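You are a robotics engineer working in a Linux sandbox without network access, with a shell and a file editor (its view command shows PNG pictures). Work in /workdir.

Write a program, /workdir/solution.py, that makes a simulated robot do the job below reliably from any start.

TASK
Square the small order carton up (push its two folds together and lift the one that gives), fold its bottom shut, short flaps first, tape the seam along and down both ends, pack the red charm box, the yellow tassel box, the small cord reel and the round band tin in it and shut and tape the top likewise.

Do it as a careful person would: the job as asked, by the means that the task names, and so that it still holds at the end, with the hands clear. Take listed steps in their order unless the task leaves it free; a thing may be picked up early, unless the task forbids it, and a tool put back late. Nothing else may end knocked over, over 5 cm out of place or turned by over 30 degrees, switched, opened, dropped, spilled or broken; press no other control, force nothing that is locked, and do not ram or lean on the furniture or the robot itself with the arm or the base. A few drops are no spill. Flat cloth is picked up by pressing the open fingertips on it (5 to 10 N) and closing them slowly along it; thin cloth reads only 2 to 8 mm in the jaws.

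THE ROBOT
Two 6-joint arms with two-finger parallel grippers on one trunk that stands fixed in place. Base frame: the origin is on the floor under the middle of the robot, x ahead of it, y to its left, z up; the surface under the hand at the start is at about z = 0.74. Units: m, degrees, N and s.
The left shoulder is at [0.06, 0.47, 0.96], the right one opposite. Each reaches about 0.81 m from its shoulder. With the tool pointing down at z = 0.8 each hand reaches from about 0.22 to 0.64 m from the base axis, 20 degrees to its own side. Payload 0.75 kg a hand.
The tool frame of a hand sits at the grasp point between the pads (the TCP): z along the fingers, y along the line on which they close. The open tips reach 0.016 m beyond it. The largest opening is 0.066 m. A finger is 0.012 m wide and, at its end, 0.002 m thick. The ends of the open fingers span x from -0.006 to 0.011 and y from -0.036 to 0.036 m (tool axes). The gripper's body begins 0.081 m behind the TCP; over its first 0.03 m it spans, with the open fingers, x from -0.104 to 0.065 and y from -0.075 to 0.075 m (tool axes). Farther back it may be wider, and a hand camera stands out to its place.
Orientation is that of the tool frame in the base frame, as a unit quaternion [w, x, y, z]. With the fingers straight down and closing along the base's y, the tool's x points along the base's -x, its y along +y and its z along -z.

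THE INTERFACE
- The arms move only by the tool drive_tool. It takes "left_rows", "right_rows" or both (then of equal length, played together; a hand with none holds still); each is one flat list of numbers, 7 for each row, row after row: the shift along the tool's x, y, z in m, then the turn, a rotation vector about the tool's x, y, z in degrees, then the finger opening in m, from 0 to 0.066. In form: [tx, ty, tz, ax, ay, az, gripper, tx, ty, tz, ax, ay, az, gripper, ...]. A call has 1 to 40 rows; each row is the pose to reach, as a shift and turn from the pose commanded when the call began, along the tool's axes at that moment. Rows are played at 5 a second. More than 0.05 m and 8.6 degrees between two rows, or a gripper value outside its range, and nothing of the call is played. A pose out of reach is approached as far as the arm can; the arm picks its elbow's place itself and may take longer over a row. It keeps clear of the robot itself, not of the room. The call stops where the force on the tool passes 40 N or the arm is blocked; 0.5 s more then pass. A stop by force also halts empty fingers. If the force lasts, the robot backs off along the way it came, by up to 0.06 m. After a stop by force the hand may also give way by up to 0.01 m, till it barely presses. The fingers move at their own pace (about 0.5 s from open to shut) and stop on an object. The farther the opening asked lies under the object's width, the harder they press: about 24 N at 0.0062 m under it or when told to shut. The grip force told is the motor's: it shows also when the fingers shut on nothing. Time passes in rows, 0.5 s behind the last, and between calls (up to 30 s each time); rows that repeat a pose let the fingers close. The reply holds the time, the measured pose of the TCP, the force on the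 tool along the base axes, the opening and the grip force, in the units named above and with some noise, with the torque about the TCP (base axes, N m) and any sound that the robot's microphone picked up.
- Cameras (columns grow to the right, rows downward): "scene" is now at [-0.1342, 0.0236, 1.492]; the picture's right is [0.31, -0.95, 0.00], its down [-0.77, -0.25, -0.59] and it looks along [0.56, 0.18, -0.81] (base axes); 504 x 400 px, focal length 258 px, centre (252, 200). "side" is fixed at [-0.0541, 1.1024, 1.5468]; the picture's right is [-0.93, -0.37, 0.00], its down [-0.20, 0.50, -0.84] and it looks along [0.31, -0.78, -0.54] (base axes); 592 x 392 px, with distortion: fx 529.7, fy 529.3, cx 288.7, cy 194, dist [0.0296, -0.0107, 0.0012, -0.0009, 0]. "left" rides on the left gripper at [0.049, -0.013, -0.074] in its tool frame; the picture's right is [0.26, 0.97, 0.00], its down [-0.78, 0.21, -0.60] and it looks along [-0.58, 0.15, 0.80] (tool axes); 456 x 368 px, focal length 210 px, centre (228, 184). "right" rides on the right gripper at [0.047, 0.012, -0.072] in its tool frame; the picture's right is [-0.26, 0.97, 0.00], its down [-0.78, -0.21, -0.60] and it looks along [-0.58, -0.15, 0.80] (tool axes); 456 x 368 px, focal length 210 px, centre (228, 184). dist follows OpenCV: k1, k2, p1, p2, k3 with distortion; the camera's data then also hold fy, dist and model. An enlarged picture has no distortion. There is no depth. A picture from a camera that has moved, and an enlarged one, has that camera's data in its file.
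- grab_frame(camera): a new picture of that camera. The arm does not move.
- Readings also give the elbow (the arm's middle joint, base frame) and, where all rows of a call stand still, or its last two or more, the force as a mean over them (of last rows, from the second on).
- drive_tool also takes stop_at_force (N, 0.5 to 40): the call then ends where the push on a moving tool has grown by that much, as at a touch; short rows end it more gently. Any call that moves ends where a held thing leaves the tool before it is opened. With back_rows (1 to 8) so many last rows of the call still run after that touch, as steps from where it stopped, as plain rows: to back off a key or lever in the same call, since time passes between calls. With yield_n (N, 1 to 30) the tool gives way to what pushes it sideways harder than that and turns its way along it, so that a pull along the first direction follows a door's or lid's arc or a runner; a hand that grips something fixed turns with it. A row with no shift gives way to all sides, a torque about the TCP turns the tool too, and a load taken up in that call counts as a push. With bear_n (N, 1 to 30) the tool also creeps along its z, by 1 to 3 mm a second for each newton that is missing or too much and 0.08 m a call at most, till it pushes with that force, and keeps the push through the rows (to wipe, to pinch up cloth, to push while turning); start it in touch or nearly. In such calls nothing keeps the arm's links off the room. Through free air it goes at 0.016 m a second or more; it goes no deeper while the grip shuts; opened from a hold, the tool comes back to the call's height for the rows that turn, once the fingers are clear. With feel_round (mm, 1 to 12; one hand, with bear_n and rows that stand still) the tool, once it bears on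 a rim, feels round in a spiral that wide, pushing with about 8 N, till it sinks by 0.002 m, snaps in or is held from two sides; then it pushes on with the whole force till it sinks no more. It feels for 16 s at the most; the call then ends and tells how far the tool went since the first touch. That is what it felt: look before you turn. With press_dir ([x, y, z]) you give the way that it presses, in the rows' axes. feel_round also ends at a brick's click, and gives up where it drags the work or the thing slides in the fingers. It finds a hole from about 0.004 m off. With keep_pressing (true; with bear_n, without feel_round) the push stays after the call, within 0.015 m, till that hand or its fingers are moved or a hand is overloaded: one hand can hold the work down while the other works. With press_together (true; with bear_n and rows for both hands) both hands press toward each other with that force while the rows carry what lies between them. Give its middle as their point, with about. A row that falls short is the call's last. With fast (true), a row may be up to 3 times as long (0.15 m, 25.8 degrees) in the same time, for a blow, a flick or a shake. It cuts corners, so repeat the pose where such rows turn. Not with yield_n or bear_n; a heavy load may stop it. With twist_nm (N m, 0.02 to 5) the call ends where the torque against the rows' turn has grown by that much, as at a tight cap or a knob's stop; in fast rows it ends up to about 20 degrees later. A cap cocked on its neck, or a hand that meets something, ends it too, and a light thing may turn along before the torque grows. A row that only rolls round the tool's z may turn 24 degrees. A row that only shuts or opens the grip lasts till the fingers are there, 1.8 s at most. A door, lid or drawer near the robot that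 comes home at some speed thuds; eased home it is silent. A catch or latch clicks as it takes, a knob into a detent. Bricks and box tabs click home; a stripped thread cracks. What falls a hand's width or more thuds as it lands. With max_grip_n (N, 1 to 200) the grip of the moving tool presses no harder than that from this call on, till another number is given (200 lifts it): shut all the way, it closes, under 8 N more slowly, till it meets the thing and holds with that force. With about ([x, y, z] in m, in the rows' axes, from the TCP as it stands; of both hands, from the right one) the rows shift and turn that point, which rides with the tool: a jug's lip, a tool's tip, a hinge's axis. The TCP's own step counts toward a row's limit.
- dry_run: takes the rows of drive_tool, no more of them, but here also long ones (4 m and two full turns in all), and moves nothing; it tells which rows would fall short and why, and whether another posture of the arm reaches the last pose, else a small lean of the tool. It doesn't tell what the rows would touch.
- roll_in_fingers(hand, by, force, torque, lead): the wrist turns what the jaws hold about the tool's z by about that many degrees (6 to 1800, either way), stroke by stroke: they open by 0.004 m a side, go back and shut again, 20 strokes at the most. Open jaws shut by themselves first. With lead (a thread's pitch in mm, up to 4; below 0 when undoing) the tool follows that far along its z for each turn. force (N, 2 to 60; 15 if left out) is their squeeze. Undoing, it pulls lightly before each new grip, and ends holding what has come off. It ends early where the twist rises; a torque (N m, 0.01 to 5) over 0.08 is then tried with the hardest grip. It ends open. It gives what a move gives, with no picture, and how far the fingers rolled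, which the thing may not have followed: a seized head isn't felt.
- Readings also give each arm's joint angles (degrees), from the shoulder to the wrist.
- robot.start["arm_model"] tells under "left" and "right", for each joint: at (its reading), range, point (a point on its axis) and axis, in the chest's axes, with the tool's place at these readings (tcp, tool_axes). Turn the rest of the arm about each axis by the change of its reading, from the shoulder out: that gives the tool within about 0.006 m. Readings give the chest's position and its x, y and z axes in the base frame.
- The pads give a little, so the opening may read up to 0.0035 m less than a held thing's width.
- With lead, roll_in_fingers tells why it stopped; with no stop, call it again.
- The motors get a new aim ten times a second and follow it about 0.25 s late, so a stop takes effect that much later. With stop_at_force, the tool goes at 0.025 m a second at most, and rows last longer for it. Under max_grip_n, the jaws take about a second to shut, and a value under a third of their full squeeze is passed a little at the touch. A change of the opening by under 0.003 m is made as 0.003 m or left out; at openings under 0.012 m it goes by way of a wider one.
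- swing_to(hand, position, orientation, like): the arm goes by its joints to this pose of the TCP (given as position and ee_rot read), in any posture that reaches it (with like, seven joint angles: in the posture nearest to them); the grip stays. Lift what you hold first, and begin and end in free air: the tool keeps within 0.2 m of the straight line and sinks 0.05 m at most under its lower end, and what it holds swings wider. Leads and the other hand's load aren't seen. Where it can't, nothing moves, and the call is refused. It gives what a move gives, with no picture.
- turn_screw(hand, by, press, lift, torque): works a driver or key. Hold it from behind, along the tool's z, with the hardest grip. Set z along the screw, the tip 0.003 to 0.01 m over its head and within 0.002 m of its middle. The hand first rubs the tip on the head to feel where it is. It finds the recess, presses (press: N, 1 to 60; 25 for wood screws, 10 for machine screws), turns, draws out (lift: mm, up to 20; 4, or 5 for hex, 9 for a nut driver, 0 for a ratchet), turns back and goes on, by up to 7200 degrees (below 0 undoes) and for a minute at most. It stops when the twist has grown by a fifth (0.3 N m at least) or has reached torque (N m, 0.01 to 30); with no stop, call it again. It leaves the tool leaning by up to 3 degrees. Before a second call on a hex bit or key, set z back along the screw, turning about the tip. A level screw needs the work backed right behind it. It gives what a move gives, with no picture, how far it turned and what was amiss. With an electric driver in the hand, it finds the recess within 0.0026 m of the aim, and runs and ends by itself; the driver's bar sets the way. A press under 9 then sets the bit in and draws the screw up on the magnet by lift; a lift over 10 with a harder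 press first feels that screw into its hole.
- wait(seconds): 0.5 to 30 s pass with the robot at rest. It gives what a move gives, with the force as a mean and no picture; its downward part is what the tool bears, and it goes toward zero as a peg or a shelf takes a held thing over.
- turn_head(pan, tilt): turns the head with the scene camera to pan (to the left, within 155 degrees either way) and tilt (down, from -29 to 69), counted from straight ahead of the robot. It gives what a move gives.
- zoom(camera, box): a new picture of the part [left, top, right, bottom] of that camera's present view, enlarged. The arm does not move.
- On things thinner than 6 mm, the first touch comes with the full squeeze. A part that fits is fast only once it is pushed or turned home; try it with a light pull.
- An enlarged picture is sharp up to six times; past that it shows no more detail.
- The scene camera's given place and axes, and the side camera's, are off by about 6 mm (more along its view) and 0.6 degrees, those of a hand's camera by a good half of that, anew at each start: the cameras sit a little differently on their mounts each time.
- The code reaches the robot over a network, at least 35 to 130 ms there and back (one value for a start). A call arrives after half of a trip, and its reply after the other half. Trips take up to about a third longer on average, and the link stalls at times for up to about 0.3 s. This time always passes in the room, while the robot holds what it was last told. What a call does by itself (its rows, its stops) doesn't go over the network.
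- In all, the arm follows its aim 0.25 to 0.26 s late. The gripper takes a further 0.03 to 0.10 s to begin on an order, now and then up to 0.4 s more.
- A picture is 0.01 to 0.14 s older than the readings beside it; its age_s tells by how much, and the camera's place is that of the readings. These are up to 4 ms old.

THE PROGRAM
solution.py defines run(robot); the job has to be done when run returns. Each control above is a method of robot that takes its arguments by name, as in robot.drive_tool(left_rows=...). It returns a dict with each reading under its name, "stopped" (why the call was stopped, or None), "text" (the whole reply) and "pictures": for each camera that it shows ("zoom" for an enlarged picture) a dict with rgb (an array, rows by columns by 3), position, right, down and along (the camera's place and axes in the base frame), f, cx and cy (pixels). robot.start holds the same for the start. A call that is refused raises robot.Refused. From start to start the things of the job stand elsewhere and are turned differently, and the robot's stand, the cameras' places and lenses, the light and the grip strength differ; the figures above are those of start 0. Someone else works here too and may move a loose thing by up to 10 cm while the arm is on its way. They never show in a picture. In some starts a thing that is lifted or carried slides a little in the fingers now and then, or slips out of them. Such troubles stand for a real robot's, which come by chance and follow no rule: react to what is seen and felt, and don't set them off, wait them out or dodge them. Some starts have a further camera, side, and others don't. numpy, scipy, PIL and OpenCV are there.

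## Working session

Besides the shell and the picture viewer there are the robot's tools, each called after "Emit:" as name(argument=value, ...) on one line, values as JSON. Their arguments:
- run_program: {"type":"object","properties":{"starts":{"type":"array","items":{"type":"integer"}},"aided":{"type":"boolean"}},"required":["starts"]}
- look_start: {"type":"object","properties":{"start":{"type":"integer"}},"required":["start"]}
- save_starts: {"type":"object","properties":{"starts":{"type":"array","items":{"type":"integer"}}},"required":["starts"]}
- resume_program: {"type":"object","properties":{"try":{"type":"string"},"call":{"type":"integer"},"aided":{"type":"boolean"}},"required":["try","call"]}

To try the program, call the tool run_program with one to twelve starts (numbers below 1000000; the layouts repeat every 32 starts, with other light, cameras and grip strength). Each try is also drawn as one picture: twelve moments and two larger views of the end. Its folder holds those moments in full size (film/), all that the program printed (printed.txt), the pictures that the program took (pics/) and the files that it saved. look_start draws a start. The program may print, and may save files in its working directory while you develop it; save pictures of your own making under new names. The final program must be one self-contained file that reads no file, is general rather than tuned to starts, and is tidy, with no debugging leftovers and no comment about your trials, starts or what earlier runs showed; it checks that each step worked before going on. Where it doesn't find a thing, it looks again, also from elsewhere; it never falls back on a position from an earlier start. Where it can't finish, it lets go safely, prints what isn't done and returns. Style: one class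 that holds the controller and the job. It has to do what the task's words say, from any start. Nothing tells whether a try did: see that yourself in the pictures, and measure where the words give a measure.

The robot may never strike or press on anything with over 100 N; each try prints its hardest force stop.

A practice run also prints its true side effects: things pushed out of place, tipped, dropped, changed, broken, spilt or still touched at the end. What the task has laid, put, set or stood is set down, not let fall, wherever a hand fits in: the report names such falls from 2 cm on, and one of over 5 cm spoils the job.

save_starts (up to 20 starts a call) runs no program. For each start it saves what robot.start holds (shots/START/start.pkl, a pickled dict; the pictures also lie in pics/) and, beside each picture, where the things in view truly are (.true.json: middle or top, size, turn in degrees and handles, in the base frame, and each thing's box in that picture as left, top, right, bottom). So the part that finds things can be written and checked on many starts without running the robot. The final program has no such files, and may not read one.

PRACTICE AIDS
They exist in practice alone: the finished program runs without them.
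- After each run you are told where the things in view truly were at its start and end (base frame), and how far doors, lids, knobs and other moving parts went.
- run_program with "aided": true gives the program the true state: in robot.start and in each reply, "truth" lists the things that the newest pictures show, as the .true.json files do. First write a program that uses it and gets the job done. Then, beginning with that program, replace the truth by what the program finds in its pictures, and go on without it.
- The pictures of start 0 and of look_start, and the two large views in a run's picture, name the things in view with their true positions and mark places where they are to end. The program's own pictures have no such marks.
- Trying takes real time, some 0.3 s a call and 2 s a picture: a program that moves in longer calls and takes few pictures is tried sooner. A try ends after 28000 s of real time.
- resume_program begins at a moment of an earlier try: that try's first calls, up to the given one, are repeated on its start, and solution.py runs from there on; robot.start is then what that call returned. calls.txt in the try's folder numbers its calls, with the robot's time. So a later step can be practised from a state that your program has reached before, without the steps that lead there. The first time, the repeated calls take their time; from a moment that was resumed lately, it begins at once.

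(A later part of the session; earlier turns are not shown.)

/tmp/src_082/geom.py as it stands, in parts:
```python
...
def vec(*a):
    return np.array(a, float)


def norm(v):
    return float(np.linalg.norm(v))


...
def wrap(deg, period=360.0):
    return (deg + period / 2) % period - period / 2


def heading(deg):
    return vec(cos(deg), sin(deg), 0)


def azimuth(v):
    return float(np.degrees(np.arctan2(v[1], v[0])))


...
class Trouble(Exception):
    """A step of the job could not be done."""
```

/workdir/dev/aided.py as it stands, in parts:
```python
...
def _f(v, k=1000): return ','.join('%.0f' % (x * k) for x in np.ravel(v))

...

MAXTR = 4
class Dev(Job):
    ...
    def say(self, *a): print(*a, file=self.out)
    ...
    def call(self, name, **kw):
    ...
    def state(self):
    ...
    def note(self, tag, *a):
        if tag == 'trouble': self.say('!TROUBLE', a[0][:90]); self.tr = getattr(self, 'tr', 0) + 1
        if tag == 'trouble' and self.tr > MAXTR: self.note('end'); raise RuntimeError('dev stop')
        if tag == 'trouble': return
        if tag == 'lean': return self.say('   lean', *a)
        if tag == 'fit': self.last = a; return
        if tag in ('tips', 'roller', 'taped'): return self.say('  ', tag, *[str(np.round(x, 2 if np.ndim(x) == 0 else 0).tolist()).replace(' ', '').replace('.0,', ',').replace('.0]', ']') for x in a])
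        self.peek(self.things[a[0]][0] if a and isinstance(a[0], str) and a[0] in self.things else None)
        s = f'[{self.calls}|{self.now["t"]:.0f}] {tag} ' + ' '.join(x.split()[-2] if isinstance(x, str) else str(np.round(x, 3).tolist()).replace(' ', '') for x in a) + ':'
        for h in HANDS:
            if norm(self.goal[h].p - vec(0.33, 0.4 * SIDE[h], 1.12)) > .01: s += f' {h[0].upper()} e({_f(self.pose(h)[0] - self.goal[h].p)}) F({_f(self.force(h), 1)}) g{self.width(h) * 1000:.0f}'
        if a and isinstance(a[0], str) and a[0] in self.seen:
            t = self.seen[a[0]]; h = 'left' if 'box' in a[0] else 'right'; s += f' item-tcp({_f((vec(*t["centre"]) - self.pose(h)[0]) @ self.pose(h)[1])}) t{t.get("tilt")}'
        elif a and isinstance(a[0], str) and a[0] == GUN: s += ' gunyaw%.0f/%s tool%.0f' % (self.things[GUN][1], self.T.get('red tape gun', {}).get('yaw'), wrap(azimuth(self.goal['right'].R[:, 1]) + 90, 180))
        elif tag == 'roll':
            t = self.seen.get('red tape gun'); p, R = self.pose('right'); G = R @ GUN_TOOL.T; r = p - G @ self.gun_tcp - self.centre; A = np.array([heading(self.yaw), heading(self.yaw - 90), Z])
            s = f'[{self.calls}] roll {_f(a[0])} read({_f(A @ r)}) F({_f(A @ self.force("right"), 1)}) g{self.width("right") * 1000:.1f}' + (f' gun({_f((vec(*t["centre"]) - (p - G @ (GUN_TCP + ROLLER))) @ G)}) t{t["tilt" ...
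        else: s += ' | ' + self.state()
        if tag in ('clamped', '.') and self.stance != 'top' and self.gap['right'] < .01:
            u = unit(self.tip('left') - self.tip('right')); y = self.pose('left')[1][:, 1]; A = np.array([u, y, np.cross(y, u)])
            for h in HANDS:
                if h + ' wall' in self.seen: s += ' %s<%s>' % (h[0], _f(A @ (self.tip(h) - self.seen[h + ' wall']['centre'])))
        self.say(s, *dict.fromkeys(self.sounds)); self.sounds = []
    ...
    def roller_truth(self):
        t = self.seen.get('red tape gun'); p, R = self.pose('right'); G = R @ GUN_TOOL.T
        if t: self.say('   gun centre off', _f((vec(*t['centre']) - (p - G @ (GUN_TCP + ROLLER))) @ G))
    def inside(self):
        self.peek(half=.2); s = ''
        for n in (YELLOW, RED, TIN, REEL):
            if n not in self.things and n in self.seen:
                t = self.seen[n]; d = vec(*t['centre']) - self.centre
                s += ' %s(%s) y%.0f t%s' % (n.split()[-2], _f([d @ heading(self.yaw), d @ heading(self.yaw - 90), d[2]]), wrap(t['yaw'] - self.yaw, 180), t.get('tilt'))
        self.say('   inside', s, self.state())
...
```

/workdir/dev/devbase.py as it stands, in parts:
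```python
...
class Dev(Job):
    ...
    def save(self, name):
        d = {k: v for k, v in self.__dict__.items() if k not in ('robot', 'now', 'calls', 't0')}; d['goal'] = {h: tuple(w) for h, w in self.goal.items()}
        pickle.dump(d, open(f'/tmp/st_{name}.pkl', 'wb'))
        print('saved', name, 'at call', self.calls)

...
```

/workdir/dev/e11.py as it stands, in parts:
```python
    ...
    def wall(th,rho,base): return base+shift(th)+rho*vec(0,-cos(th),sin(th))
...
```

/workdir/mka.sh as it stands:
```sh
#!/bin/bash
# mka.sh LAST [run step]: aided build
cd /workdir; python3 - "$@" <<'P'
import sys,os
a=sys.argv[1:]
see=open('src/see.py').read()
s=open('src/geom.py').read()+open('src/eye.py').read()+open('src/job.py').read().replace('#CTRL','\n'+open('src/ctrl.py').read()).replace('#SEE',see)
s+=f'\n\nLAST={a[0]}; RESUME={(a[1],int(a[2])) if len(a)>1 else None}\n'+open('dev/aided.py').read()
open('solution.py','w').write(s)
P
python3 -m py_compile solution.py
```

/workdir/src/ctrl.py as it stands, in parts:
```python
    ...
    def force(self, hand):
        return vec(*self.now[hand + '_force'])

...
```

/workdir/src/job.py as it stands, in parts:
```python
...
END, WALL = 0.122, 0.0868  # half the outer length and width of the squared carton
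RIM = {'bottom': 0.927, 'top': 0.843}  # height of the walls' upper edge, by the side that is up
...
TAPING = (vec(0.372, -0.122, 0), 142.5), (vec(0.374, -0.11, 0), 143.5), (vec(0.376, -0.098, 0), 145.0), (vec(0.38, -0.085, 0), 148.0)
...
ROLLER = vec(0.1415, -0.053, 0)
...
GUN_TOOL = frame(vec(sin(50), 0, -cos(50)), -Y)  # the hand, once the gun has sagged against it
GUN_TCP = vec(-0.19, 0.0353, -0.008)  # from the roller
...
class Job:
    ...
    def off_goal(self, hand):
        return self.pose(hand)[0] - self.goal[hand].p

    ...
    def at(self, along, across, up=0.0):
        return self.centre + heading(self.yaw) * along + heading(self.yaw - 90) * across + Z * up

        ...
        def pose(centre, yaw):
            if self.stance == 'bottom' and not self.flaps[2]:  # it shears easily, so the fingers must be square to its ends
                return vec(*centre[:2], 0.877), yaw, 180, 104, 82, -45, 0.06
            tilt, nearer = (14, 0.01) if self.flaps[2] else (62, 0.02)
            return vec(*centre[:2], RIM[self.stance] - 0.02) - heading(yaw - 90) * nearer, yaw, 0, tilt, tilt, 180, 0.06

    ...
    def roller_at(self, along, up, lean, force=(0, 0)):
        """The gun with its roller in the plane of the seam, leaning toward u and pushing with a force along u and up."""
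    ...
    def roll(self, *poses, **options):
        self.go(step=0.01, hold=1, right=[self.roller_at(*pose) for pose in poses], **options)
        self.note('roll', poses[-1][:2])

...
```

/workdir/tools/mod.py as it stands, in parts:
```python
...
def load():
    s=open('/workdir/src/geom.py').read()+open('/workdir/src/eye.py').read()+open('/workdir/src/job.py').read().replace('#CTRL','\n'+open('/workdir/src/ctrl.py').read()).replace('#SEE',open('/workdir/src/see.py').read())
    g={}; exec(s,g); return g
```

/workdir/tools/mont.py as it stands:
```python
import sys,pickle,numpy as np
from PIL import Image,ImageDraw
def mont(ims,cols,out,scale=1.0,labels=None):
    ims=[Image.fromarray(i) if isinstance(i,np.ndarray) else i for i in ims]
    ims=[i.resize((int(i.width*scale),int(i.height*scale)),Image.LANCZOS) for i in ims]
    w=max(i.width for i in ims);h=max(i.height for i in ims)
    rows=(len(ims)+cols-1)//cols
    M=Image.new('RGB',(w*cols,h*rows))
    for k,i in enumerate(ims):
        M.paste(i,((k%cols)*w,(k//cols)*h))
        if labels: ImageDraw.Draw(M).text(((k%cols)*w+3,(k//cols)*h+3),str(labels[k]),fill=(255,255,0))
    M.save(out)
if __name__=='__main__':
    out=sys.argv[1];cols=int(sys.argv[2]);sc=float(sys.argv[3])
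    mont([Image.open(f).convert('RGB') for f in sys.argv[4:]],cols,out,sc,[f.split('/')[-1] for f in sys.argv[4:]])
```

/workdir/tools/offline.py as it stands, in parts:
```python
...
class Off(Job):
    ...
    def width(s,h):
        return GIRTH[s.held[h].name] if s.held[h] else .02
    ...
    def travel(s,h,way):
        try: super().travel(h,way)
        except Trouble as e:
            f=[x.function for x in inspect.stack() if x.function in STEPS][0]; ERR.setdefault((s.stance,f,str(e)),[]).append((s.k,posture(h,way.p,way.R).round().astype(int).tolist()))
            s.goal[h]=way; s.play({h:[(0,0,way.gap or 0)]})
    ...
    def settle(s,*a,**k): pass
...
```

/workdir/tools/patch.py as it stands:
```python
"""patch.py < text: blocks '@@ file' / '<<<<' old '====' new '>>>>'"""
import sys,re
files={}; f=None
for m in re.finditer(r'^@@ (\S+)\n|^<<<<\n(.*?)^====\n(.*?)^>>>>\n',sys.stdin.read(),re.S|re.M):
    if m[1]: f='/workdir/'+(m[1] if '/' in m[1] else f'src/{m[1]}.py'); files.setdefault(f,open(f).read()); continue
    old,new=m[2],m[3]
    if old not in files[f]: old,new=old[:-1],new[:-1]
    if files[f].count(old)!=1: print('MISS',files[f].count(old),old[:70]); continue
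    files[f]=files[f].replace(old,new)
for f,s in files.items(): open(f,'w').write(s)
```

```bash
cd /workdir && cat > tools/rl.sh <<'E'
#!/bin/bash
# rl.sh run_start step lines: compact roll log
awk -v s="$2" '$0 ~ "^## "s" "{p=1} p' runs/$1/log.txt | grep -E " roll " | sed -n "$3p" | sed -E 's/\| wall[0-9]+( [LRNF]-?[0-9]+)*//; s/ yaw[0-9]+ z[0-9]+ t[0-9]+//; s/^\[[0-9]+\] roll //; s/read//; s/-0([,)])/0\1/g'
E
chmod +x tools/rl.sh; for a in "2 17" "23 17" "31 17" "6 17" "17 17" "1 17" "28 7"; do set -- $a; echo "= $a"; tools/rl.sh 084_start$1 $2 6,10; done; echo "= 23 second"; tools/rl.sh 084_start23 17 17,21;  echo "= 31 third"; tools/rl.sh 084_start31 17 28,32
```

```text
= 2 17
132,8 (128,3,1) F(-1,-2,-4) g21.8 gun(-1,-8,1) t87/90  d(-5,5) rip, rip, rip
150,-30 (146,17,-21) F(-1,0,-2) g21.8 gun(4,-10,3) t87/91  d(-5,5)
134,-30 (129,8,-25) F(2,-2,-2) g21.8 gun(5,-11,4) t87/91  d(-5,5)
129,-65 (123,11,-55) F(6,-1,2) g22.6 gun(7,-13,3) t87/91  d(-6,6)
155,25 (161,5,22) F(1,1,-6) g22.4 gun(5,-13,0) t86/89 
= 23 17
132,8 (126,-2,-2) F(-1,-3,-5) g21.8 gun(-6,1,1) t87/89  d(-6,4) rip, rip, rip, rip
150,-30 (146,15,-24) F(0,1,-2) g21.8 gun(3,0,3) t88/92  d(-6,4)
134,-30 (126,6,-23) F(3,-2,-4) g23.1 gun(5,-3,1) t87/91  d(-6,4)
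126,-65 (126,9,-59) F(9,0,-2) g23.1 gun(5,-2,2) t88/91  d(-6,4)
155,25 (158,3,25) F(0,0,-6) g22.8 gun(3,-2,1) t86/89  d(-6,4)
= 31 17
132,8 (114,20,8) F(-1,-2,6) g21.9 gun(-11,4,-5) t92/93  d(0,5) rip, rip, rip
150,-30 (150,12,-16) F(1,-1,-3) g21.9 gun(-18,8,-6) t93/92  d(0,5)
134,-30 (127,7,-23) F(3,-2,-3) g21.9 gun(-16,6,-7) t92/91  d(0,5) rip
127,-65 (119,8,-57) F(7,1,-3) g22.7 gun(-15,4,-9) t92/91  d(0,5)
155,25 (157,9,25) F(1,1,-6) g22.7 gun(-13,4,-7) t90/90  d(0,5)
= 6 17
132,8 (130,5,0) F(-1,-2,-5) g21.7 gun(-10,-9,-9) t93/90  d(1,4) rip, rip, rip
150,-30 (147,19,-19) F(0,0,-3) g21.7 gun(-16,-5,-8) t93/91  d(1,4)
134,-30 (121,7,-27) F(1,-2,-4) g22.0 gun(-15,-7,-7) t92/91  d(1,4) rip
121,-65 (114,9,-62) F(6,-2,-4) g23.0 gun(-14,-10,-8) t92/91  d(1,4) rip, rip, snap, rip
155,25 (157,5,18) F(2,2,-6) g22.5 gun(-13,-9,-10) t91/89  d(1,4) snap
= 17 17
132,8 (128,-5,-12) F(0,-2,-4) g21.7 gun(-13,-18,-12) t96/90  d(-1,4) rip, rip, rip
150,-30 (149,10,-25) F(1,0,-4) g21.7 gun(-25,-10,-11) t98/92  d(-1,4)
134,-30 (107,8,-21) F(-2,-2,-4) g21.7 gun(-24,-9,-11) t96/89  d(-1,4) rip
107,-65 (95,10,-55) F(5,-1,-3) g22.6 gun(-23,-15,-12) t96/90  d(-1,4) rip, snap, rip
155,25 (158,5,22) F(2,1,-6) g22.1 gun(-21,-13,-12) t95/89  d(-1,4) snap
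= 1 17
132,8 (132,11,7) F(0,0,-3) g21.8 gun(-6,-2,-5) t89/91  d(0,4) rip, rip, rip
150,-30 (143,11,-29) F(1,0,-3) g21.8 gun(-13,0,-4) t90/91  d(0,4)
134,-30 (125,10,-18) F(1,-2,-3) g22.7 gun(-10,-2,-5) t90/90  d(0,4)
125,-65 (120,11,-54) F(6,0,-3) g23.1 gun(-9,-5,-6) t91/91  d(0,4) rip, rip, snap, rip
155,25 (164,10,26) F(1,1,-6) g23.1 gun(-8,-4,-5) t90/90  d(0,4) snap
= 28 7
132,8 (134,4,-2) F(0,-1,-5) g21.8 gun(-13,-10,-15) t96/90  d(1,-2) rip, rip
150,-30 (148,14,-20) F(0,0,-3) g21.8 gun(-24,-6,-13) t96/92  d(1,-2) snap
134,-30 (118,7,-22) F(0,-3,-4) g21.8 gun(-25,-6,-14) t95/90  d(1,-2)
118,-65 (111,11,-55) F(8,0,-2) g21.9 gun(-24,-9,-14) t96/91  d(1,-2)
155,25 (160,9,25) F(1,1,-5) g21.9 gun(-21,-9,-14) t96/90  d(0,-3)
= 23 second
132,8 (128,2,2) F(-1,-2,-4) g21.8 gun(-5,2,-1) t88/89  d(-6,4) rip, rip, rip, rip
150,-30 (145,15,-26) F(0,0,-3) g21.8 gun(4,-1,-1) t88/91  d(-6,4)
134,-30 (128,19,-27) F(5,-2,-4) g23.1 gun(7,-4,-2) t88/91  d(-6,4) rip
128,-65 (128,21,-62) F(10,-1,-3) g23.1 gun(6,-2,-1) t89/91  d(-6,4) snap, rip, snap, rip, snap, ri
155,25 (161,17,21) F(0,0,-6) g22.8 gun(4,-2,-3) t87/89  d(-6,4)
= 31 third
132,8 (113,9,7) F(-1,-1,6) g21.9 gun(-11,5,-6) t91/92  d(0,5) rip, rip, rip, rip
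150,-30 (148,3,-15) F(1,1,-3) g21.9 gun(-19,7,-7) t92/91  d(0,5)
134,-30 (129,-1,-26) F(4,-3,-4) g22.1 gun(-11,5,-9) t93/92  d(0,5) rip
129,-65 (122,1,-61) F(8,0,-2) g23.0 gun(-10,4,-10) t93/92  d(-1,5) rip, snap, rip
155,25 (157,-1,21) F(1,2,-5) g23.0 gun(-8,3,-8) t91/90  d(-1,5)
```

```bash
cd /workdir && ls runs/084_start2 | head -30 | tr '\n' ' '; ls runs/084_start2/pics | wc -l; ls runs/084_start2/pics | tail -4; cat tools/pics.py | head -30; python3 - <<'E'
import pickle
d=pickle.load(open('/workdir/runs/084_start2/st17.pkl','rb'))
print(d['T'].get('red tape gun')); print(d['T'].get('small order carton'))
E
grep -n "^55[5-9]\|^56[0-2]" runs/084_start2/calls.txt | cut -c1-150
```

```text
calls.txt film film.png log.txt pics printed.txt solution.py st0.pkl st1.pkl st10.pkl st11.pkl st12.pkl st13.pkl st14.pkl st15.pkl st16.pkl st17.pkl st2.pkl st3.pkl st4.pkl st5.pkl st6.pkl st7.pkl st8.pkl st9.pkl 598
914_zoom.json
914_zoom.png
915_zoom.json
915_zoom.png
"""pics.py run scale cols call [call..]: montage of the pictures taken at these calls"""
import sys,glob,os,subprocess
run=glob.glob(f'runs/{sys.argv[1]}*')[0]; calls=[l.split() for l in open(run+'/calls.txt')]
z=[int(c[0]) for c in calls if c[3] in('zoom','grab_frame')]
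F=sorted(f for f in glob.glob(run+'/pics/*.png') if not f.split('/')[-1].startswith('000'))
zf=[f for f in F if 'zoom' in f]; zz=[int(c[0]) for c in calls if c[3]=='zoom'][-len(zf):]
subprocess.run(['python3','tools/mont.py','view/a.png',sys.argv[3],sys.argv[2]]+[zf[min(range(len(zz)),key=lambda i:abs(zz[i]-int(c)))] for c in sys.argv[4:]],check=True); print('ok')
{'name': 'red tape gun', 'centre': [0.52, -0.37, 0.769], 'size': [0.307, 0.125, 0.058], 'yaw': 0.0, 'tilt': 0, 'foot_top_z': [0.74, 0.798], 'handles': [[0.427, -0.388, 0.769]]}
{'name': 'small order carton', 'centre': [0.444, -0.048, 0.792], 'size': [0.24, 0.101, 0.004], 'yaw': -40.0, 'tilt': 90, 'foot_top_z': [0.742, 0.843]}
555:555 949.1 s zoom
556:556 952.3 s drive_tool
557:557 953.0 s drive_tool
558:558 953.8 s drive_tool
559:559 955.6 s drive_tool
560:560 955.6 s zoom
561:561 958.4 s drive_tool
562:562 958.5 s zoom
```

```bash
cd /workdir && python3 tools/pics.py 084_start2 0.8 3 553 555 562 && cat runs/084_start2/pics/915_zoom.json | cut -c1-300; ls runs/084_start2/pics | grep -c true
```

```text
ok
{"position": [-0.1262, 0.0001, 1.4977], "right": [0.001, -1.0, 0.0], "down": [-0.7654, -0.0007, -0.6436], "along": [0.6436, 0.0006, -0.7654], "f": 692.1, "cx": 144.1, "cy": 166.9, "age_s": 0.104}
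0
```

View /workdir/view/a.png

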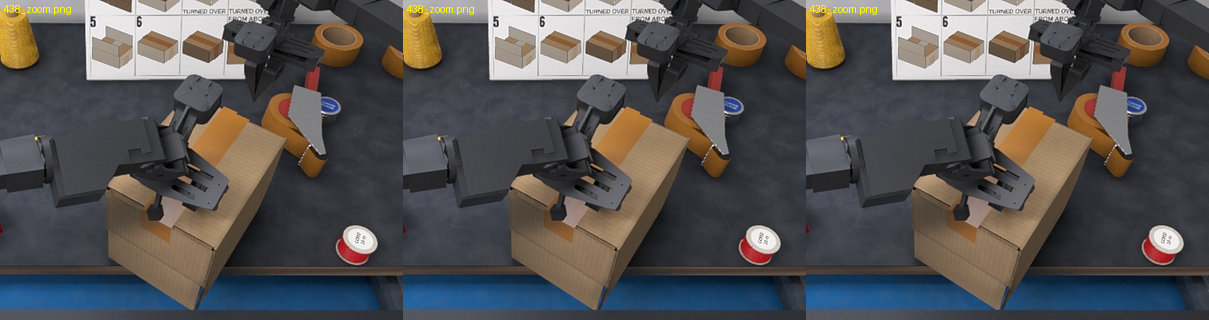

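```bash
cd /workdir && ls runs/084_start2/pics/*.png | sed 's/.*\///; s/_zoom.png//; s/.png//' | sort -n | awk '{printf "%s ",$1}' | cut -c1-200; echo; ls runs/084_start2/pics/*.png | sed 's/.*\///; s/_zoom.png//; s/.png//' | sort -n | tail -130 | awk '{printf "%s ",$1}' | cut -c1-330; echo; grep -cE "zoom|grab" runs/084_start2/calls.txt; grep -c turn_head runs/084_start2/calls.txt; tail -2 runs/084_start2/calls.txt
```

```text
000_left 000_right 000_scene 000_side 005_scene 006 008_scene 009 011_scene 012 014_scene 015 017_scene 018 020_scene 021 022 023 024 025 026 027 028 029 030 031 032 035_left 039_right 041 042 045_lef

498 503 506 510 512 514 518 521 527 529 531 534 537 539 542 546 551 553 555 558 564 565 567_right 570_right 576 579 582 587 591 593 595 598 600 605 607 612 615 617 620 628 629 630 634 635 638_right 641_right 644 647 650 653 658 660 662 666 668 673 676 680 682 684 687 695 696 697 703 704 708_right 712_right 718 721 724 728 732 73

295
6
853 1470.4 s zoom
854 1470.5 s zoom
```

```bash
cd /workdir && sed -i "s|run=glob.glob(f'runs/{sys.argv\[1\]}\*')\[0\]|run=sorted(glob.glob(f'runs/{sys.argv[1]}*'))[0]|" tools/pics.py && python3 tools/pics.py 084_start2 0.8 3 553 555 562
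```

```text
ok
```

View /workdir/view/a.png

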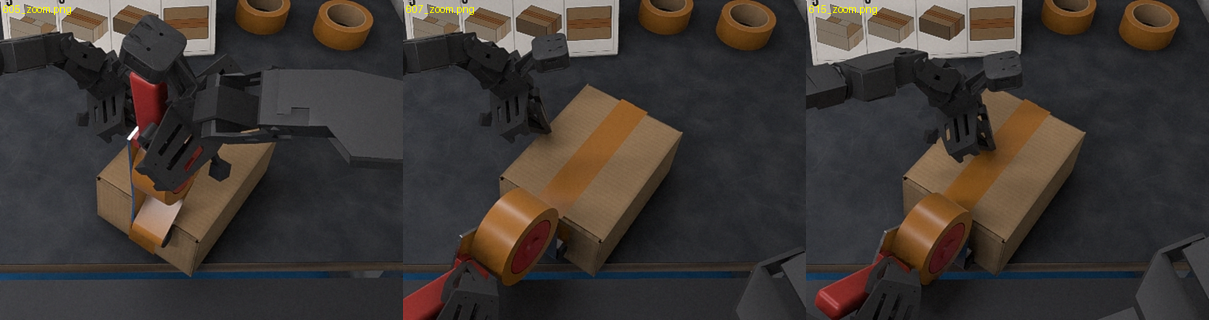

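```bash
cd /workdir && python3 - <<'E'
s=open('dev/aided.py').read()
i=s.index("        elif tag == 'roll':"); j=s.index("        else: s += ' | ' + self.state()")
s=s[:i]+'''        elif tag == 'roll':
            p, R = self.pose('right'); G = R @ GUN_TOOL.T; r = p - G @ self.gun_tcp - self.centre; A = np.array([heading(self.yaw), heading(self.yaw - 90), Z])
            s = f'[{self.calls}] roll {_f(a[0])} read({_f(A @ r)}) F({_f(A @ self.force("right"), 1)}) g{self.width("right") * 1000:.1f} ' + self.true_roller()
            if getattr(self, 'cam', CAM) and a[0][0] > .1: self.call('grab_frame', camera='right')
'''+s[j:]
s=s.replace("    def inside(self):",'''    def true_roller(self):
        t = self.seen.get('red tape gun')
        if not t or 'handles' not in t: return ''
        p, R = self.pose('right'); G = R @ GUN_TOOL.T; c = vec(*t['centre']); hd = vec(*t['handles'][0]) - c
        def off(x):
            Q = Rotation.from_rotvec(x, degrees=True).as_matrix() @ G
            return [*(Q @ (-.0925, -.0175, 0) - hd) * 1000, np.degrees(np.arccos(Q[2, 2])) - t['tilt'], wrap(azimuth(Q[:, 0]) - t['yaw']) * norm(Q[:2, 0]), *(x * .02)]
        x = least_squares(off, np.zeros(3)).x; Q = Rotation.from_rotvec(x, degrees=True).as_matrix() @ G
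        f = self.T['small order carton']; yaw = self.yaw + wrap(f['yaw'] - self.yaw, 180); cc = vec(*f['centre'][:2], RIM[self.stance]) + heading(yaw - 90) * .085 * (1 if self.stance == 'bottom' else -1)
        A = np.array([heading(yaw), heading(yaw - 90), Z]); B = A @ Q
        return 'TRUE(%s) lean%.0f w(%s) rot(%s)' % (_f(A @ (c + Q @ ROLLER - cc)), np.degrees(np.arctan2(-B[0, 0], -B[2, 0])), _f(np.degrees(B[::2, 2]), 1), _f(x @ G, 1))
    def inside(self):''')
s=s.replace("MAXTR = 4","MAXTR = 0; CAM = True")
open('dev/aided.py','w').write(s)
E
./mka.sh 99 084_start2 17
```

```text
(no output)
```

Emit:
resume_program(try="084_start2", call=492, aided=true)

```text
start 2: the program ran to its end; ended at 987 s after 86 calls; force stops 0; side effects: none; picture: runs/085_start2/film.png
truly, at the start (base frame, m): small order carton middle [0.464, 0.158, 0.742], turned -92.0 degrees; red charm box middle [0.38, 0.356, 0.758], turned -53.0 degrees; small order carton inside top [0.419, 0.16, 0.828], turned -92.0 degrees; yellow tassel box middle [0.57, 0.349, 0.756], turned 171.0 degrees; small cord reel middle [0.293, -0.185, 0.759], turned -68.0 degrees; round band tin middle [0.53, -0.217, 0.755], turned -103.0 degrees; small order carton back bottom flap middle [0.366, -0.009, 0.752], turned to 0.0 degrees (shut 90.0, open 0.0); small order carton left bottom flap middle [0.375, 0.196, 0.749], turned to 0.0 degrees (shut 90.0, open 0.0); small order carton left wall middle [0.465, 0.194, 0.749], turned to 2.0 degrees (shut 90.0, open 0.0); small order carton back wall middle [0.459, -0.011, 0.752], turned to 178.0 degrees (shut 90.0, open 0.0); small order carton front bottom flap middle [0.37, 0.161, 0.742], turned to 0.0 degrees (shut 90.0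, open 0.0); small order carton left top flap middle [0.555, 0.191, 0.749], turned to 0.0 degrees (shut 90.0, open 0.0); small order carton front top flap middle [0.558, 0.156, 0.742], turned to 0.0 degrees (shut 90.0, open 0.0); white yarn cone middle [0.707, 0.55, 0.807], turned 90.0 degrees; small order carton back top flap middle [0.553, -0.014, 0.752], turned to 0.0 degrees (shut 90.0, open 0.0)
truly, at the end (base frame, m): small order carton middle [0.427, -0.056, 0.792], turned -37.0 degrees; red charm box middle [0.323, -0.131, 0.765], turned 147.0 degrees; small order carton inside top [0.374, -0.125, 0.748], turned -37.0 degrees; yellow tassel box middle [0.372, -0.069, 0.763], turned 145.0 degrees; small cord reel middle [0.351, -0.148, 0.8], turned -15.0 degrees; round band tin middle [0.333, -0.077, 0.793], turned 8.0 degrees; small order carton back top flap middle [0.347, -0.159, 0.843], turned to 90.2 degrees (shut 90.0, open 0.0); small order carton right top flap middle [0.437, -0.172, 0.835], turned to 95.7 degrees (shut 90.0, open 0.0); small order carton back wall middle [0.321, -0.193, 0.792], turned to 89.5 degrees (shut 90.0, open 0.0); small order carton right wall middle [0.471, -0.198, 0.792], turned to 90.5 degrees (shut 90.0, open 0.0); red tape gun middle [0.518, -0.373, 0.769], turned -1.0 degrees; small order carton front top flap middle [0.401, -0.09, 0.843], turned to 90.3 degrees (shut 90.0, open 0.0); small order carton left top flap middle [0.311, -0.078, 0.839], turned to 90.1 degrees (shut 90.0, open 0.0)
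truly, parts that move: small order carton back bottom flap turns from 90 (shut) to 0 (open) degrees: 0 at the start, 0 to 90.5 on the way, 90 at the end; small order carton left bottom flap turns from 90 (shut) to 0 (open) degrees: 0 at the start, 0 to 157.3 on the way, 89.7 at the end; small order carton left wall turns from 90 (shut) to 0 (open) degrees: 2 at the start, 2 to 135 on the way, 90.5 at the end; small order carton back wall turns from 90 (shut) to 0 (open) degrees: 178 at the start, 45 to 178 on the way, 89.5 at the end; small order carton front bottom flap turns from 90 (shut) to 0 (open) degrees: 0 at the start, 0 to 90.5 on the way, 90 at the end; small order carton left top flap turns from 90 (shut) to 0 (open) degrees: 0 at the start, 0 to 97.2 on the way, 90.1 at the end; small order carton front top flap turns from 90 (shut) to 0 (open) degrees: 0 at the start, -3.9 to 90.3 on the way, 90.3 at the end; small order carton back top flap turns from 90 (shut) to 0 (open) degrees: 0 at the start, -74.7 to 90.6 on the way, 90.2 at the end
```

```bash
cd /workdir; grep -E " roll |roller|taped" runs/085_start2/log.txt | sed -E 's/^\[[0-9]+\] roll //; s/-0([,)])/0\1/g' | cut -c1-120; ls runs/085_start2/pics | grep right.png | tr '\n' ' '
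```

```text
   roller [-8,1,-22] [3,5,-1] 0.12
-134,-60 read(-128,1,-56) F(-2,-3,-4) g21.8 TRUE(-133,-1,-58) lean-33 w(2,-7) rot(0,7,3) rip
-128,-12 read(-125,3,-15) F(-6,0,-7) g22.4 TRUE(-133,2,-20) lean-31 w(2,-7) rot(0,7,4) rip, snap, rip
-106,36 read(-110,0,33) F(-2,3,-4) g21.6 TRUE(-105,-8,33) lean3 w(0,-5) rot(-1,6,0) rip
-106,8 read(-103,2,14) F(0,0,-1) g21.6 TRUE(-101,1,16) lean0 w(4,-7) rot(4,6,0) rip
-25,8 read(-28,12,14) F(-2,2,3) g21.6 TRUE(-19,4,15) lean-1 w(1,-7) rot(0,5,-1) rip, rip
132,8 read(132,4,0) F(0,-2,-5) g21.6 TRUE(152,-15,-5) lean7 w(-3,-2) rot(-2,2,-3) rip, rip, rip, rip
150,-30 read(148,19,-20) F(0,-1,-3) g21.6 TRUE(152,-9,-39) lean61 w(-2,0) rot(-2,0,-2)
134,-30 read(128,9,-25) F(2,-3,-4) g21.8 TRUE(137,-17,-48) lean58 w(1,1) rot(-2,1,-4)
128,-65 read(122,11,-54) F(7,-1,2) g22.8 TRUE(139,-15,-85) lean54 w(0,1) rot(-3,1,-7)
155,25 read(163,8,24) F(1,2,-6) g22.4 TRUE(186,-15,-1) lean41 w(-3,1) rot(-3,2,-7)
130,100 read(138,3,101) F(1,2,-5) g22.4 TRUE(170,-14,88) lean17 w(-2,-1) rot(-2,3,-7)
   taped [47,47,45,46,46,45,42,40,37,33,2,2,2]
568_right.png 570_right.png 604_right.png 607_right.png 613_right.png 616_right.png 620_right.png 624_right.png 
```

```bash
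cd /workdir && python3 tools/mont.py view/a.png 3 0.9 runs/085_start2/pics/{604,607,616}_right.png
```

```text
(no output)
```

View /workdir/view/a.png

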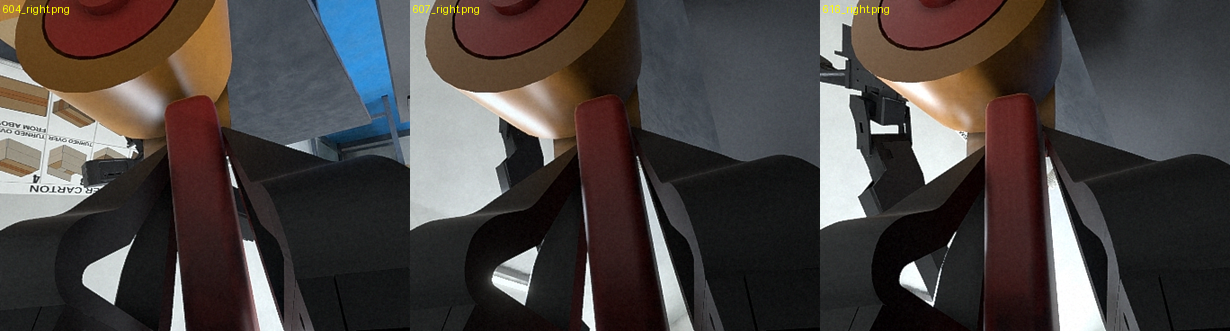

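```bash
cd /workdir && for s in 24 28; do echo == $s; awk '/^## 7/{p=1} p' runs/084_start$s/log.txt | grep -E "STOP|TROUBLE|gripped|thing tap|route|lean" | cut -c1-125 | grep -B3 -A4 -E "held thing" | grep -v "^--"; done; grep -h "held thing" runs/08[0-4]*/log.txt | wc -l; for d in runs/08[24]_*; do grep -B30 "held thing" $d/log.txt | grep -E "gripped|held thing" | awk -v d=${d#runs/} '/gripped/{g=$1" "$3} /held thing/{print d, g, $2, $5}'; done
```

```text
== 24
[211]   thing tap 2% E(6,-2,-2)
[215]   thing tap 2% E(6,-4,-2)
[222|347] gripped tape: L e(-4,1,4) F(0,-1,10) g45 R e(3,-1,1) F(-2,1,4) g23 gunyaw3/4.0 tool6
   STOP 223 in row 8 (right hand): the held thing left the tool r-2,-1,-32 F0,-1,1
!TROUBLE the tape gun is not in the hand
[234]   thing tap 8% E(-2,4,0)
[237]   thing tap 2% E(7,-2,-2)
[239]   thing tap 2% E(6,-3,-1)
[323|526] gripped tape: L e(-5,-1,4) F(-1,0,12) g46 R e(1,-1,-1) F(-2,-0,4) g22 gunyaw17/18.0 tool17
   route -26,5,112,22,47,124 -19,-31,114,4,45,55 22,7,71,18,66,-36
   lean -35
   STOP 338 in row 13 (right hand): the held thing left the tool r50,-29,-12 F-1,-1,-3
!TROUBLE the tape gun is not in the hand
[349]   thing tap BAD47% 
[350]   thing tap 21% E(-120,160,-21)
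[351]   thing tap 14% 
== 28
[357]   thing tap 2% E(0,-9,-2)
[360]   thing tap 2% E(10,-14,-3)
[366|620] gripped tape: L e(-4,2,5) F(-2,1,11) g46 R e(4,-0,-0) F(-4,-1,6) g22 gunyaw-6/-3.0 tool-9
   STOP 367 in row 12 (right hand): the held thing left the tool r1,-2,0 F-1,-0,-0
!TROUBLE the tape gun is not in the hand
[379]   thing tap 21% 
[382]   thing tap 29% E(67,-31,-7)
   STOP 384 in row 1 (right hand): limit at 55 N  r18,16,35 F0,0,4
45
082_start1  181 5
082_start1 [446|760] tape: 447 12
082_start17  202 4
082_start2 [99|106] cord: 162 1
082_start2 [99|106] cord: 163 5
082_start24 [78|75] charm: 139 4
082_start24 [78|75] charm: 141 4
082_start28 [49|47] band: 50 6
082_start31 [52|45] band: 111 4
082_start4  197 3
082_start4  198 6
082_start4  199 4
082_start4  200 2
082_start6 [51|53] charm: 113 4
084_start1  187 5
084_start1  191 5
084_start1 [419|692] band: 423 7
084_start1 [471|761] cord: 492 4
084_start17 [95|116] tassel: 159 7
084_start17 [95|116] tassel: 160 1
084_start2  165 7
084_start2 [432|702] cord: 453 5
084_start23  137 3
084_start23  139 5
084_start24  145 4
084_start24 [222|347] tape: 223 8
084_start24 [323|526] tape: 338 13
084_start28  162 4
084_start28  163 2
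084_start28 [366|620] tape: 367 12
084_start31 [140|174] charm: 142 3
084_start31 [175|215] charm: 241 4
084_start6 [54|55] charm: 120 4
084_start6 [54|55] charm: 121 1
084_start6 [54|55] charm: 122 5
084_start6 [406|704] cord: 425 4
```

```bash
cd /workdir && python3 tools/pics.py 084_start28 0.8 3 366 378 && cp view/a.png view/b1.png && python3 tools/pics.py 084_start24 0.8 3 350 && python3 -c "
from PIL import Image
a=Image.open('view/b1.png'); b=Image.open('view/a.png'); w=403
c=Image.new('RGB',(3*w,a.height)); c.paste(a,(0,0)); c.paste(b.crop((0,0,w,b.height)),(2*w,0)); c.save('view/a.png')"; awk '/^## 7/{p=1} p' runs/084_start28/log.txt | sed -n '/STOP 367/,$p' | cut -c1-110 | grep -v "^\[.*carton [0-9]" | head -24
```

```text
ok
ok
   STOP 367 in row 12 (right hand): the held thing left the tool r1,-2,0 F-1,-0,-0
!TROUBLE the tape gun is not in the hand
[378|647] tent : L e(-2,-1,5) F(-3,4,14) g46 | wall88 L97 F90 N90 R97 d(1,-1) yaw144 z876 t90
[379]   thing tap 21% 
[382]   thing tap 29% E(67,-31,-7)
   STOP 384 in row 1 (right hand): limit at 55 N  r18,16,35 F0,0,4
!TROUBLE stopped in row 1 (right hand): the force on the tool passed its limit at 55 N (the reading
   TEXT 390 left hand out of reach, approached as far as the arm can: row 16 (row 16: the arm is stretched; sh
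[395|680] tent : L e(-3,1,5) F(-3,2,15) g46 | wall88 L97 F90 N90 R97 d(1,-2) yaw144 z876 t90
[396]   thing tap 20% 
[399]   thing tap 24% E(4,-3,-7)
[400]   thing tap 21% E(3,-0,-7)
[402]   thing tap 26% E(6,-9,-9)
[405]   thing tap 21% E(12,3,-3)
   STOP 408 in row 6 (right hand): limit at 46 N  r2,14,49 F-3,-1,6
!TROUBLE stopped in row 6 (right hand): the force on the tool passed its limit at 46 N (the reading
[409|695] end : L e(2,5,6) F(-1,1,3) g46 R e(0,0,0) F(-3,-1,6) g46 | wall88 L96 F90 N90 R97 d(0,4) yaw144 z876
FAILED RuntimeError('dev stop') ['attempt:640', 'note:1495']
```

View /workdir/view/a.png

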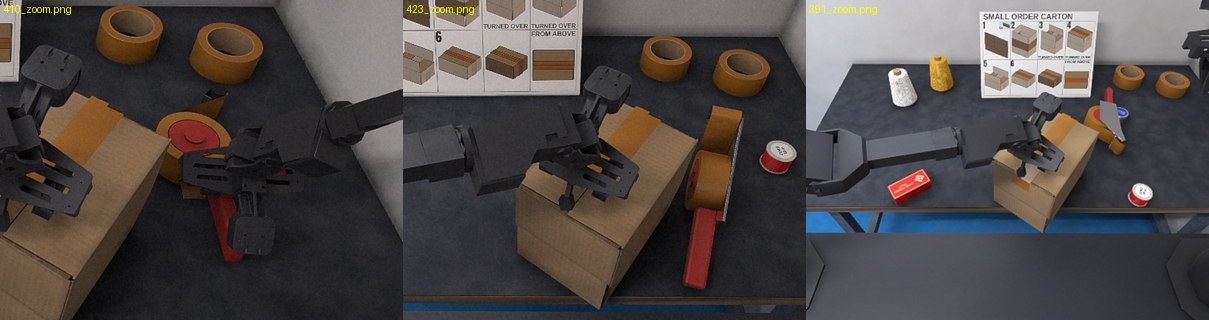

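```bash
cd /workdir && sed -n '/^def colours/,/^def /p;/^def match/,/^def /p;/^def hand_shape/,/^def /p' src/eye.py src/geom.py | grep -v '^$'; cat tools/mod.py | head -12
```

```text
def colours(rgb):
    """Sorts the pixels of a picture by their tint, and the untinted ones by their brightness too."""
    light = np.log(cv2.GaussianBlur(rgb.astype(np.float32), (0, 0), 0.8) + 4)
    tint = -np.diff(light, axis=-1)
    tint -= np.median(tint[np.abs(tint).max(-1) < 0.15], 0)
    nearest = np.linalg.norm(tint[:, :, None] - np.float32(list(TINTS.values())), axis=-1).argmin(-1)
    masks = {name: nearest == k for k, name in enumerate(TINTS)}
    light = light[..., 1] - np.percentile(light[..., 1][masks['grey']], 40)
    return {**masks, 'white': masks['grey'] & (light > 0.7), 'light': light, 'warmth': tint[..., 0]}
def project(view, points):
def match(view, evidence, shape, guess, spread, stiffness=0.0):
    """Finds the parameters at which a shape's silhouette covers the most evidence (1 for it, -1 against it).
    Returns them with the share of the telling pixels in and round the silhouette that contradict it."""
    guess, spread, evidence = vec(*guess), vec(*spread), evidence.astype(np.float32)
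    def cost(x):
        mask = silhouette(view, shape(*guess + x * spread))
        return stiffness * x @ x - cv2.mean(evidence, mask)[0] * cv2.countNonZero(mask)
    x = np.zeros(len(guess))
    for size in (1, -0.4, 0.15):
        simplex = x + size * np.eye(len(x) + 1, len(x))
        x = minimize(cost, x, method='Nelder-Mead', options={'initial_simplex': simplex, 'xatol': 0.01, 'fatol': 5}).x
    mask = silhouette(view, shape(*guess + x * spread))
    near = cv2.dilate(mask, np.ones((15, 15))) > 0
    wrong = ((evidence * (2.0 * mask - 1) < 0) & near).sum()
    return guess + x * spread, (wrong + 1) / (((evidence > 0) & near).sum() + wrong + 1)
def blobs(mask, thinnest=3):
def hand_shape(gap):
    """Balls (x, y, z, radius in the tool frame) that cover a hand."""
    balls = [(-0.082, 0, -0.108, 0.03), (-0.045, 0, -0.115, 0.02), (0.05, 0, -0.08, 0.018),
             (0, 0, -0.14, 0.038), (0, 0, -0.19, 0.038)]
    balls += [(0, y, -0.102, 0.026) for y in (-0.055, -0.02, 0.02, 0.055)]
    for s in (-1, 1):
        balls += [(0, s * (gap / 2 + y), z, r) for y, z, r in ((0, 0.012, 0.006), (0.006, -0.018, 0.011), (0.012, -0.055, 0.018))]
    return np.array(balls)
def arm_shape(hand, qs, balls):
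import re
def load():
    s=open('/workdir/src/geom.py').read()+open('/workdir/src/eye.py').read()+open('/workdir/src/job.py').read().replace('#CTRL','\n'+open('/workdir/src/ctrl.py').read()).replace('#SEE',open('/workdir/src/see.py').read())
    g={}; exec(s,g); return g
```

```bash
cd /workdir && python3 tools/patch.py <<'P'
@@ see
<<<<
    def find_roller(self):
        """Measures where the roller of the held gun truly is."""
        p, R = self.pose('right')
        G = R @ GUN_TOOL.T
        roller = p - G @ GUN_TCP
        view = self.look(roller + 0.07 * Z, 0.17)
====
    def find_roller(self):
        """How far the roller of the held gun truly is from where the arm's readings put it; None if it is not to be made out."""
        p, R = self.pose('right')
        G = R @ GUN_TOOL.T
        roller = p - G @ GUN_TCP
        view = self.look(roller - 0.07 * G[:, 0], 0.17)
>>>>
<<<<
        if doubt > 0.2 or norm(shift) > 0.04:
            raise Trouble('the tape gun does not lie in the hand as it should')
        self.gun_tcp = GUN_TCP - shift
====
        return G @ shift if doubt < 0.25 and norm(shift) < 0.05 else None
>>>>
@@ job
<<<<
        self.taping, self.gun_tcp, self.gun_rest = TAPING[0], GUN_TCP, None
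====
        self.taping, self.gun_tcp, self.gun_rest = TAPING[0], GUN_TCP, None
        self.drift = -0.006 * heading(self.taping[1] - 90)  # by which the roller strays from its readings between the far end and the near one
>>>>
<<<<
        aside = np.interp(along, [-END, END], [0.001, 0.009]) + (0, 0.009, -0.009, 0.016, 0)[self.failures]  # the gun gives toward the near side
        roller = self.at(along, aside, up)
====
        share = np.interp(along, [-END, END], [0, 0.65]) + np.interp(lean, [9, 54], [0, 0.35])
        roller = self.at(along, (0.002, 0.002, 0.011, -0.008, 0.002)[self.failures], up) - share * self.drift
>>>>
<<<<
        p, R = self.pose('right')
        along = (p - R @ GUN_TOOL.T @ self.gun_tcp - self.centre) @ heading(self.yaw)
====
        along = side * (END + 0.012) + self.off_goal('right') @ heading(self.yaw)
>>>>
<<<<
        self.gun_tcp = GUN_TCP
        self.travel('right', self.roller_at(-0.15, 0.04, 5))
        self.settle('right')
        self.find_roller()
====
        def stray():
            """How far the roller is from where it was taken to be."""
            self.settle('right')
            seen, G = self.find_roller(), self.pose('right')[1] @ GUN_TOOL.T
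            return None if seen is None else (seen - G @ (GUN_TCP - self.gun_tcp), G)

        self.gun_tcp = GUN_TCP
        self.travel('right', self.roller_at(-0.15, 0.04, 5))
        if not (seen := stray()):
            raise Trouble('the tape gun does not lie in the hand as it should')
        self.gun_tcp = GUN_TCP - seen[0] @ seen[1]
>>>>
<<<<
        self.roll((0.138, 0.022, 25), (0.148, 0.012, lean), (0.15, -0.03, lean))
====
        self.roll((0.138, 0.022, 25), (0.148, 0.012, lean), (0.155, -0.015, lean))
        if seen := stray():
            self.drift = seen[0]
        self.roll((0.15, -0.03, lean))
>>>>
@@ dev/aided.py
<<<<
        try: super().find_roller()
        finally: self.roller_truth()
====
        self.keep = None; r = super().find_roller(); p, R = self.pose('right'); G = R @ GUN_TOOL.T; A = np.array([heading(self.yaw), heading(self.yaw - 90), Z])
        self.say('   seen(%s)' % _f(A @ (p - G @ GUN_TCP + (0 if r is None else r) - self.centre)), self.true_roller())
        pickle.dump(dict(view=self.keep, now={k: v for k, v in self.now.items() if k != 'pictures'}, T=dict(self.T), seen=self.seen, **{k: getattr(self, k) for k in ('centre', 'yaw', 'stance', 'flaps', 'gap', 'mount')}), open(f'roller{self.calls}.pkl', 'wb'))
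        return r
    def look(self, *a):
        v = super().look(*a); self.keep = {k: v[k] for k in ('rgb', 'position', 'right', 'down', 'along', 'f', 'cx', 'cy', 'clear')}; return v
>>>>
<<<<
if k not in ('robot', 'now', 'out')}
====
if k not in ('robot', 'now', 'out', 'keep')}
>>>>
<<<<
MAXTR = 0; CAM = True
====
MAXTR = 0; CAM = False
>>>>
P
./mka.sh 99 084_start2 17
```

```text
(no output)
```

```bash
cd /workdir && python3 tools/patch.py <<'P'
@@ job
<<<<
        along = side * (END + 0.012) + self.off_goal('right') @ heading(self.yaw)
====
        p, R = self.pose('right')
        along = side * (END + 0.012) + (p - R @ GUN_TOOL.T @ self.gun_tcp - self.goal['right'].at) @ heading(self.yaw)
>>>>
P
./mka.sh 99 084_start2 17; cat > tools/rl.sh <<'E'
#!/bin/bash
grep -E " roll |roller|taped \[.*,|seen|TROUB" runs/$1/log.txt | sed -E 's/^\[[0-9]+\] roll //; s/-0([,)])/0\1/g; s/ w\(.*rot\([^)]*\)//; s/ g2[0-9.]+//; s/rip, /r,/g' | cut -c1-110 | sed -n "${2:-1,99}p"
E
```

```text
(no output)
```

Emit:
resume_program(try="084_start2", call=492, aided=true)

```text
start 2: the program ran to its end; ended at 990 s after 89 calls; force stops 0; side effects: none; picture: runs/086_start2/film.png
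truly, at the start (base frame, m): small order carton middle [0.464, 0.158, 0.742], turned -92.0 degrees; red charm box middle [0.38, 0.356, 0.758], turned -53.0 degrees; small order carton inside top [0.419, 0.16, 0.828], turned -92.0 degrees; yellow tassel box middle [0.57, 0.349, 0.756], turned 171.0 degrees; small cord reel middle [0.293, -0.185, 0.759], turned -68.0 degrees; round band tin middle [0.53, -0.217, 0.755], turned -103.0 degrees; small order carton back bottom flap middle [0.366, -0.009, 0.752], turned to 0.0 degrees (shut 90.0, open 0.0); small order carton left bottom flap middle [0.375, 0.196, 0.749], turned to 0.0 degrees (shut 90.0, open 0.0); small order carton left wall middle [0.465, 0.194, 0.749], turned to 2.0 degrees (shut 90.0, open 0.0); small order carton back wall middle [0.459, -0.011, 0.752], turned to 178.0 degrees (shut 90.0, open 0.0); small order carton front bottom flap middle [0.37, 0.161, 0.742], turned to 0.0 degrees (shut 90.0, open 0.0); small order carton left top flap middle [0.555, 0.191, 0.749], turned to 0.0 degrees (shut 90.0, open 0.0); small order carton front top flap middle [0.558, 0.156, 0.742], turned to 0.0 degrees (shut 90.0, open 0.0); white yarn cone middle [0.707, 0.55, 0.807], turned 90.0 degrees; small order carton back top flap middle [0.553, -0.014, 0.752], turned to 0.0 degrees (shut 90.0, open 0.0)
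truly, at the end (base frame, m): small order carton middle [0.428, -0.055, 0.792], turned -37.0 degrees; small cord reel middle [0.353, -0.147, 0.8], turned -15.0 degrees; small order carton back top flap middle [0.348, -0.158, 0.843], turned to 90.2 degrees (shut 90.0, open 0.0); small order carton right top flap middle [0.438, -0.171, 0.835], turned to 95.7 degrees (shut 90.0, open 0.0); small order carton back wall middle [0.322, -0.193, 0.792], turned to 89.5 degrees (shut 90.0, open 0.0); small order carton right wall middle [0.472, -0.198, 0.792], turned to 90.5 degrees (shut 90.0, open 0.0); red tape gun middle [0.523, -0.372, 0.769], turned -1.0 degrees; small order carton front top flap middle [0.402, -0.09, 0.843], turned to 90.3 degrees (shut 90.0, open 0.0); small order carton left top flap middle [0.312, -0.077, 0.839], turned to 90.0 degrees (shut 90.0, open 0.0)
truly, parts that move: small order carton back bottom flap turns from 90 (shut) to 0 (open) degrees: 0 at the start, 0 to 0 on the way, 0 at the end; small order carton left bottom flap turns from 90 (shut) to 0 (open) degrees: 0 at the start, 0 to 0 on the way, 0 at the end; small order carton left wall turns from 90 (shut) to 0 (open) degrees: 2 at the start, 2 to 90.5 on the way, 90.5 at the end; small order carton back wall turns from 90 (shut) to 0 (open) degrees: 178 at the start, 89.5 to 178 on the way, 89.5 at the end; small order carton front bottom flap turns from 90 (shut) to 0 (open) degrees: 0 at the start, 0 to 0 on the way, 0 at the end; small order carton left top flap turns from 90 (shut) to 0 (open) degrees: 0 at the start, 0 to 90.1 on the way, 90 at the end; small order carton front top flap turns from 90 (shut) to 0 (open) degrees: 0 at the start, 0 to 90.3 on the way, 90.3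 at the end; small order carton back top flap turns from 90 (shut) to 0 (open) degrees: 0 at the start, 0 to 90.3 on the way, 90.2 at the end
```

```bash
cd /workdir && tools/rl.sh 086_start2
```

```text
   roller [-6,0,-18] [2,4,-2] 0.12
   seen(-151,21,45) TRUE(-144,15,47) lean4
-134,-60 read(-127,3,-59) F(-4,-3,-3) TRUE(-132,0,-61) lean-32 rip
-127,-12 read(-119,5,-17) F(-7,1,-7) TRUE(-132,6,-27) lean-29 r,snap, rip
-106,36 read(-107,0,33) F(-2,3,-4) TRUE(-105,-3,32) lean4
-106,8 read(-105,6,15) F(1,0,0) TRUE(-103,5,15) lean1
-25,8 read(-30,12,15) F(-2,3,5) TRUE(-22,0,14) lean-0 r,r,rip
132,8 read(129,1,-6) F(0,-1,-4) TRUE(149,-33,-10) lean8 r,r,rip
155,-15 read(153,17,-9) F(-2,-3,-4) TRUE(159,-26,-26) lean61
   roller [-13,-20,6] [3,-4,-1] 0.06
   seen(170,-16,-35) TRUE(161,-34,-37) lean60
150,-30 read(133,21,-18) F(3,3,-5) TRUE(139,-21,-33) lean61
134,-30 read(119,30,-7) F(4,-2,-4) TRUE(140,-13,-39) lean52 snap, rip
135,-65 read(120,31,-41) F(8,-1,-2) TRUE(140,-15,-73) lean52 r,snap, rip
155,25 read(145,26,42) F(2,1,-6) TRUE(169,-8,16) lean41 snap
130,100 read(123,21,118) F(1,0,-5) TRUE(155,-7,105) lean17
   taped [47,47,47,45,44,44,43,42,3,2,2,51,51]
!TROUBLE the tape does not cover the seam and the near end
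```

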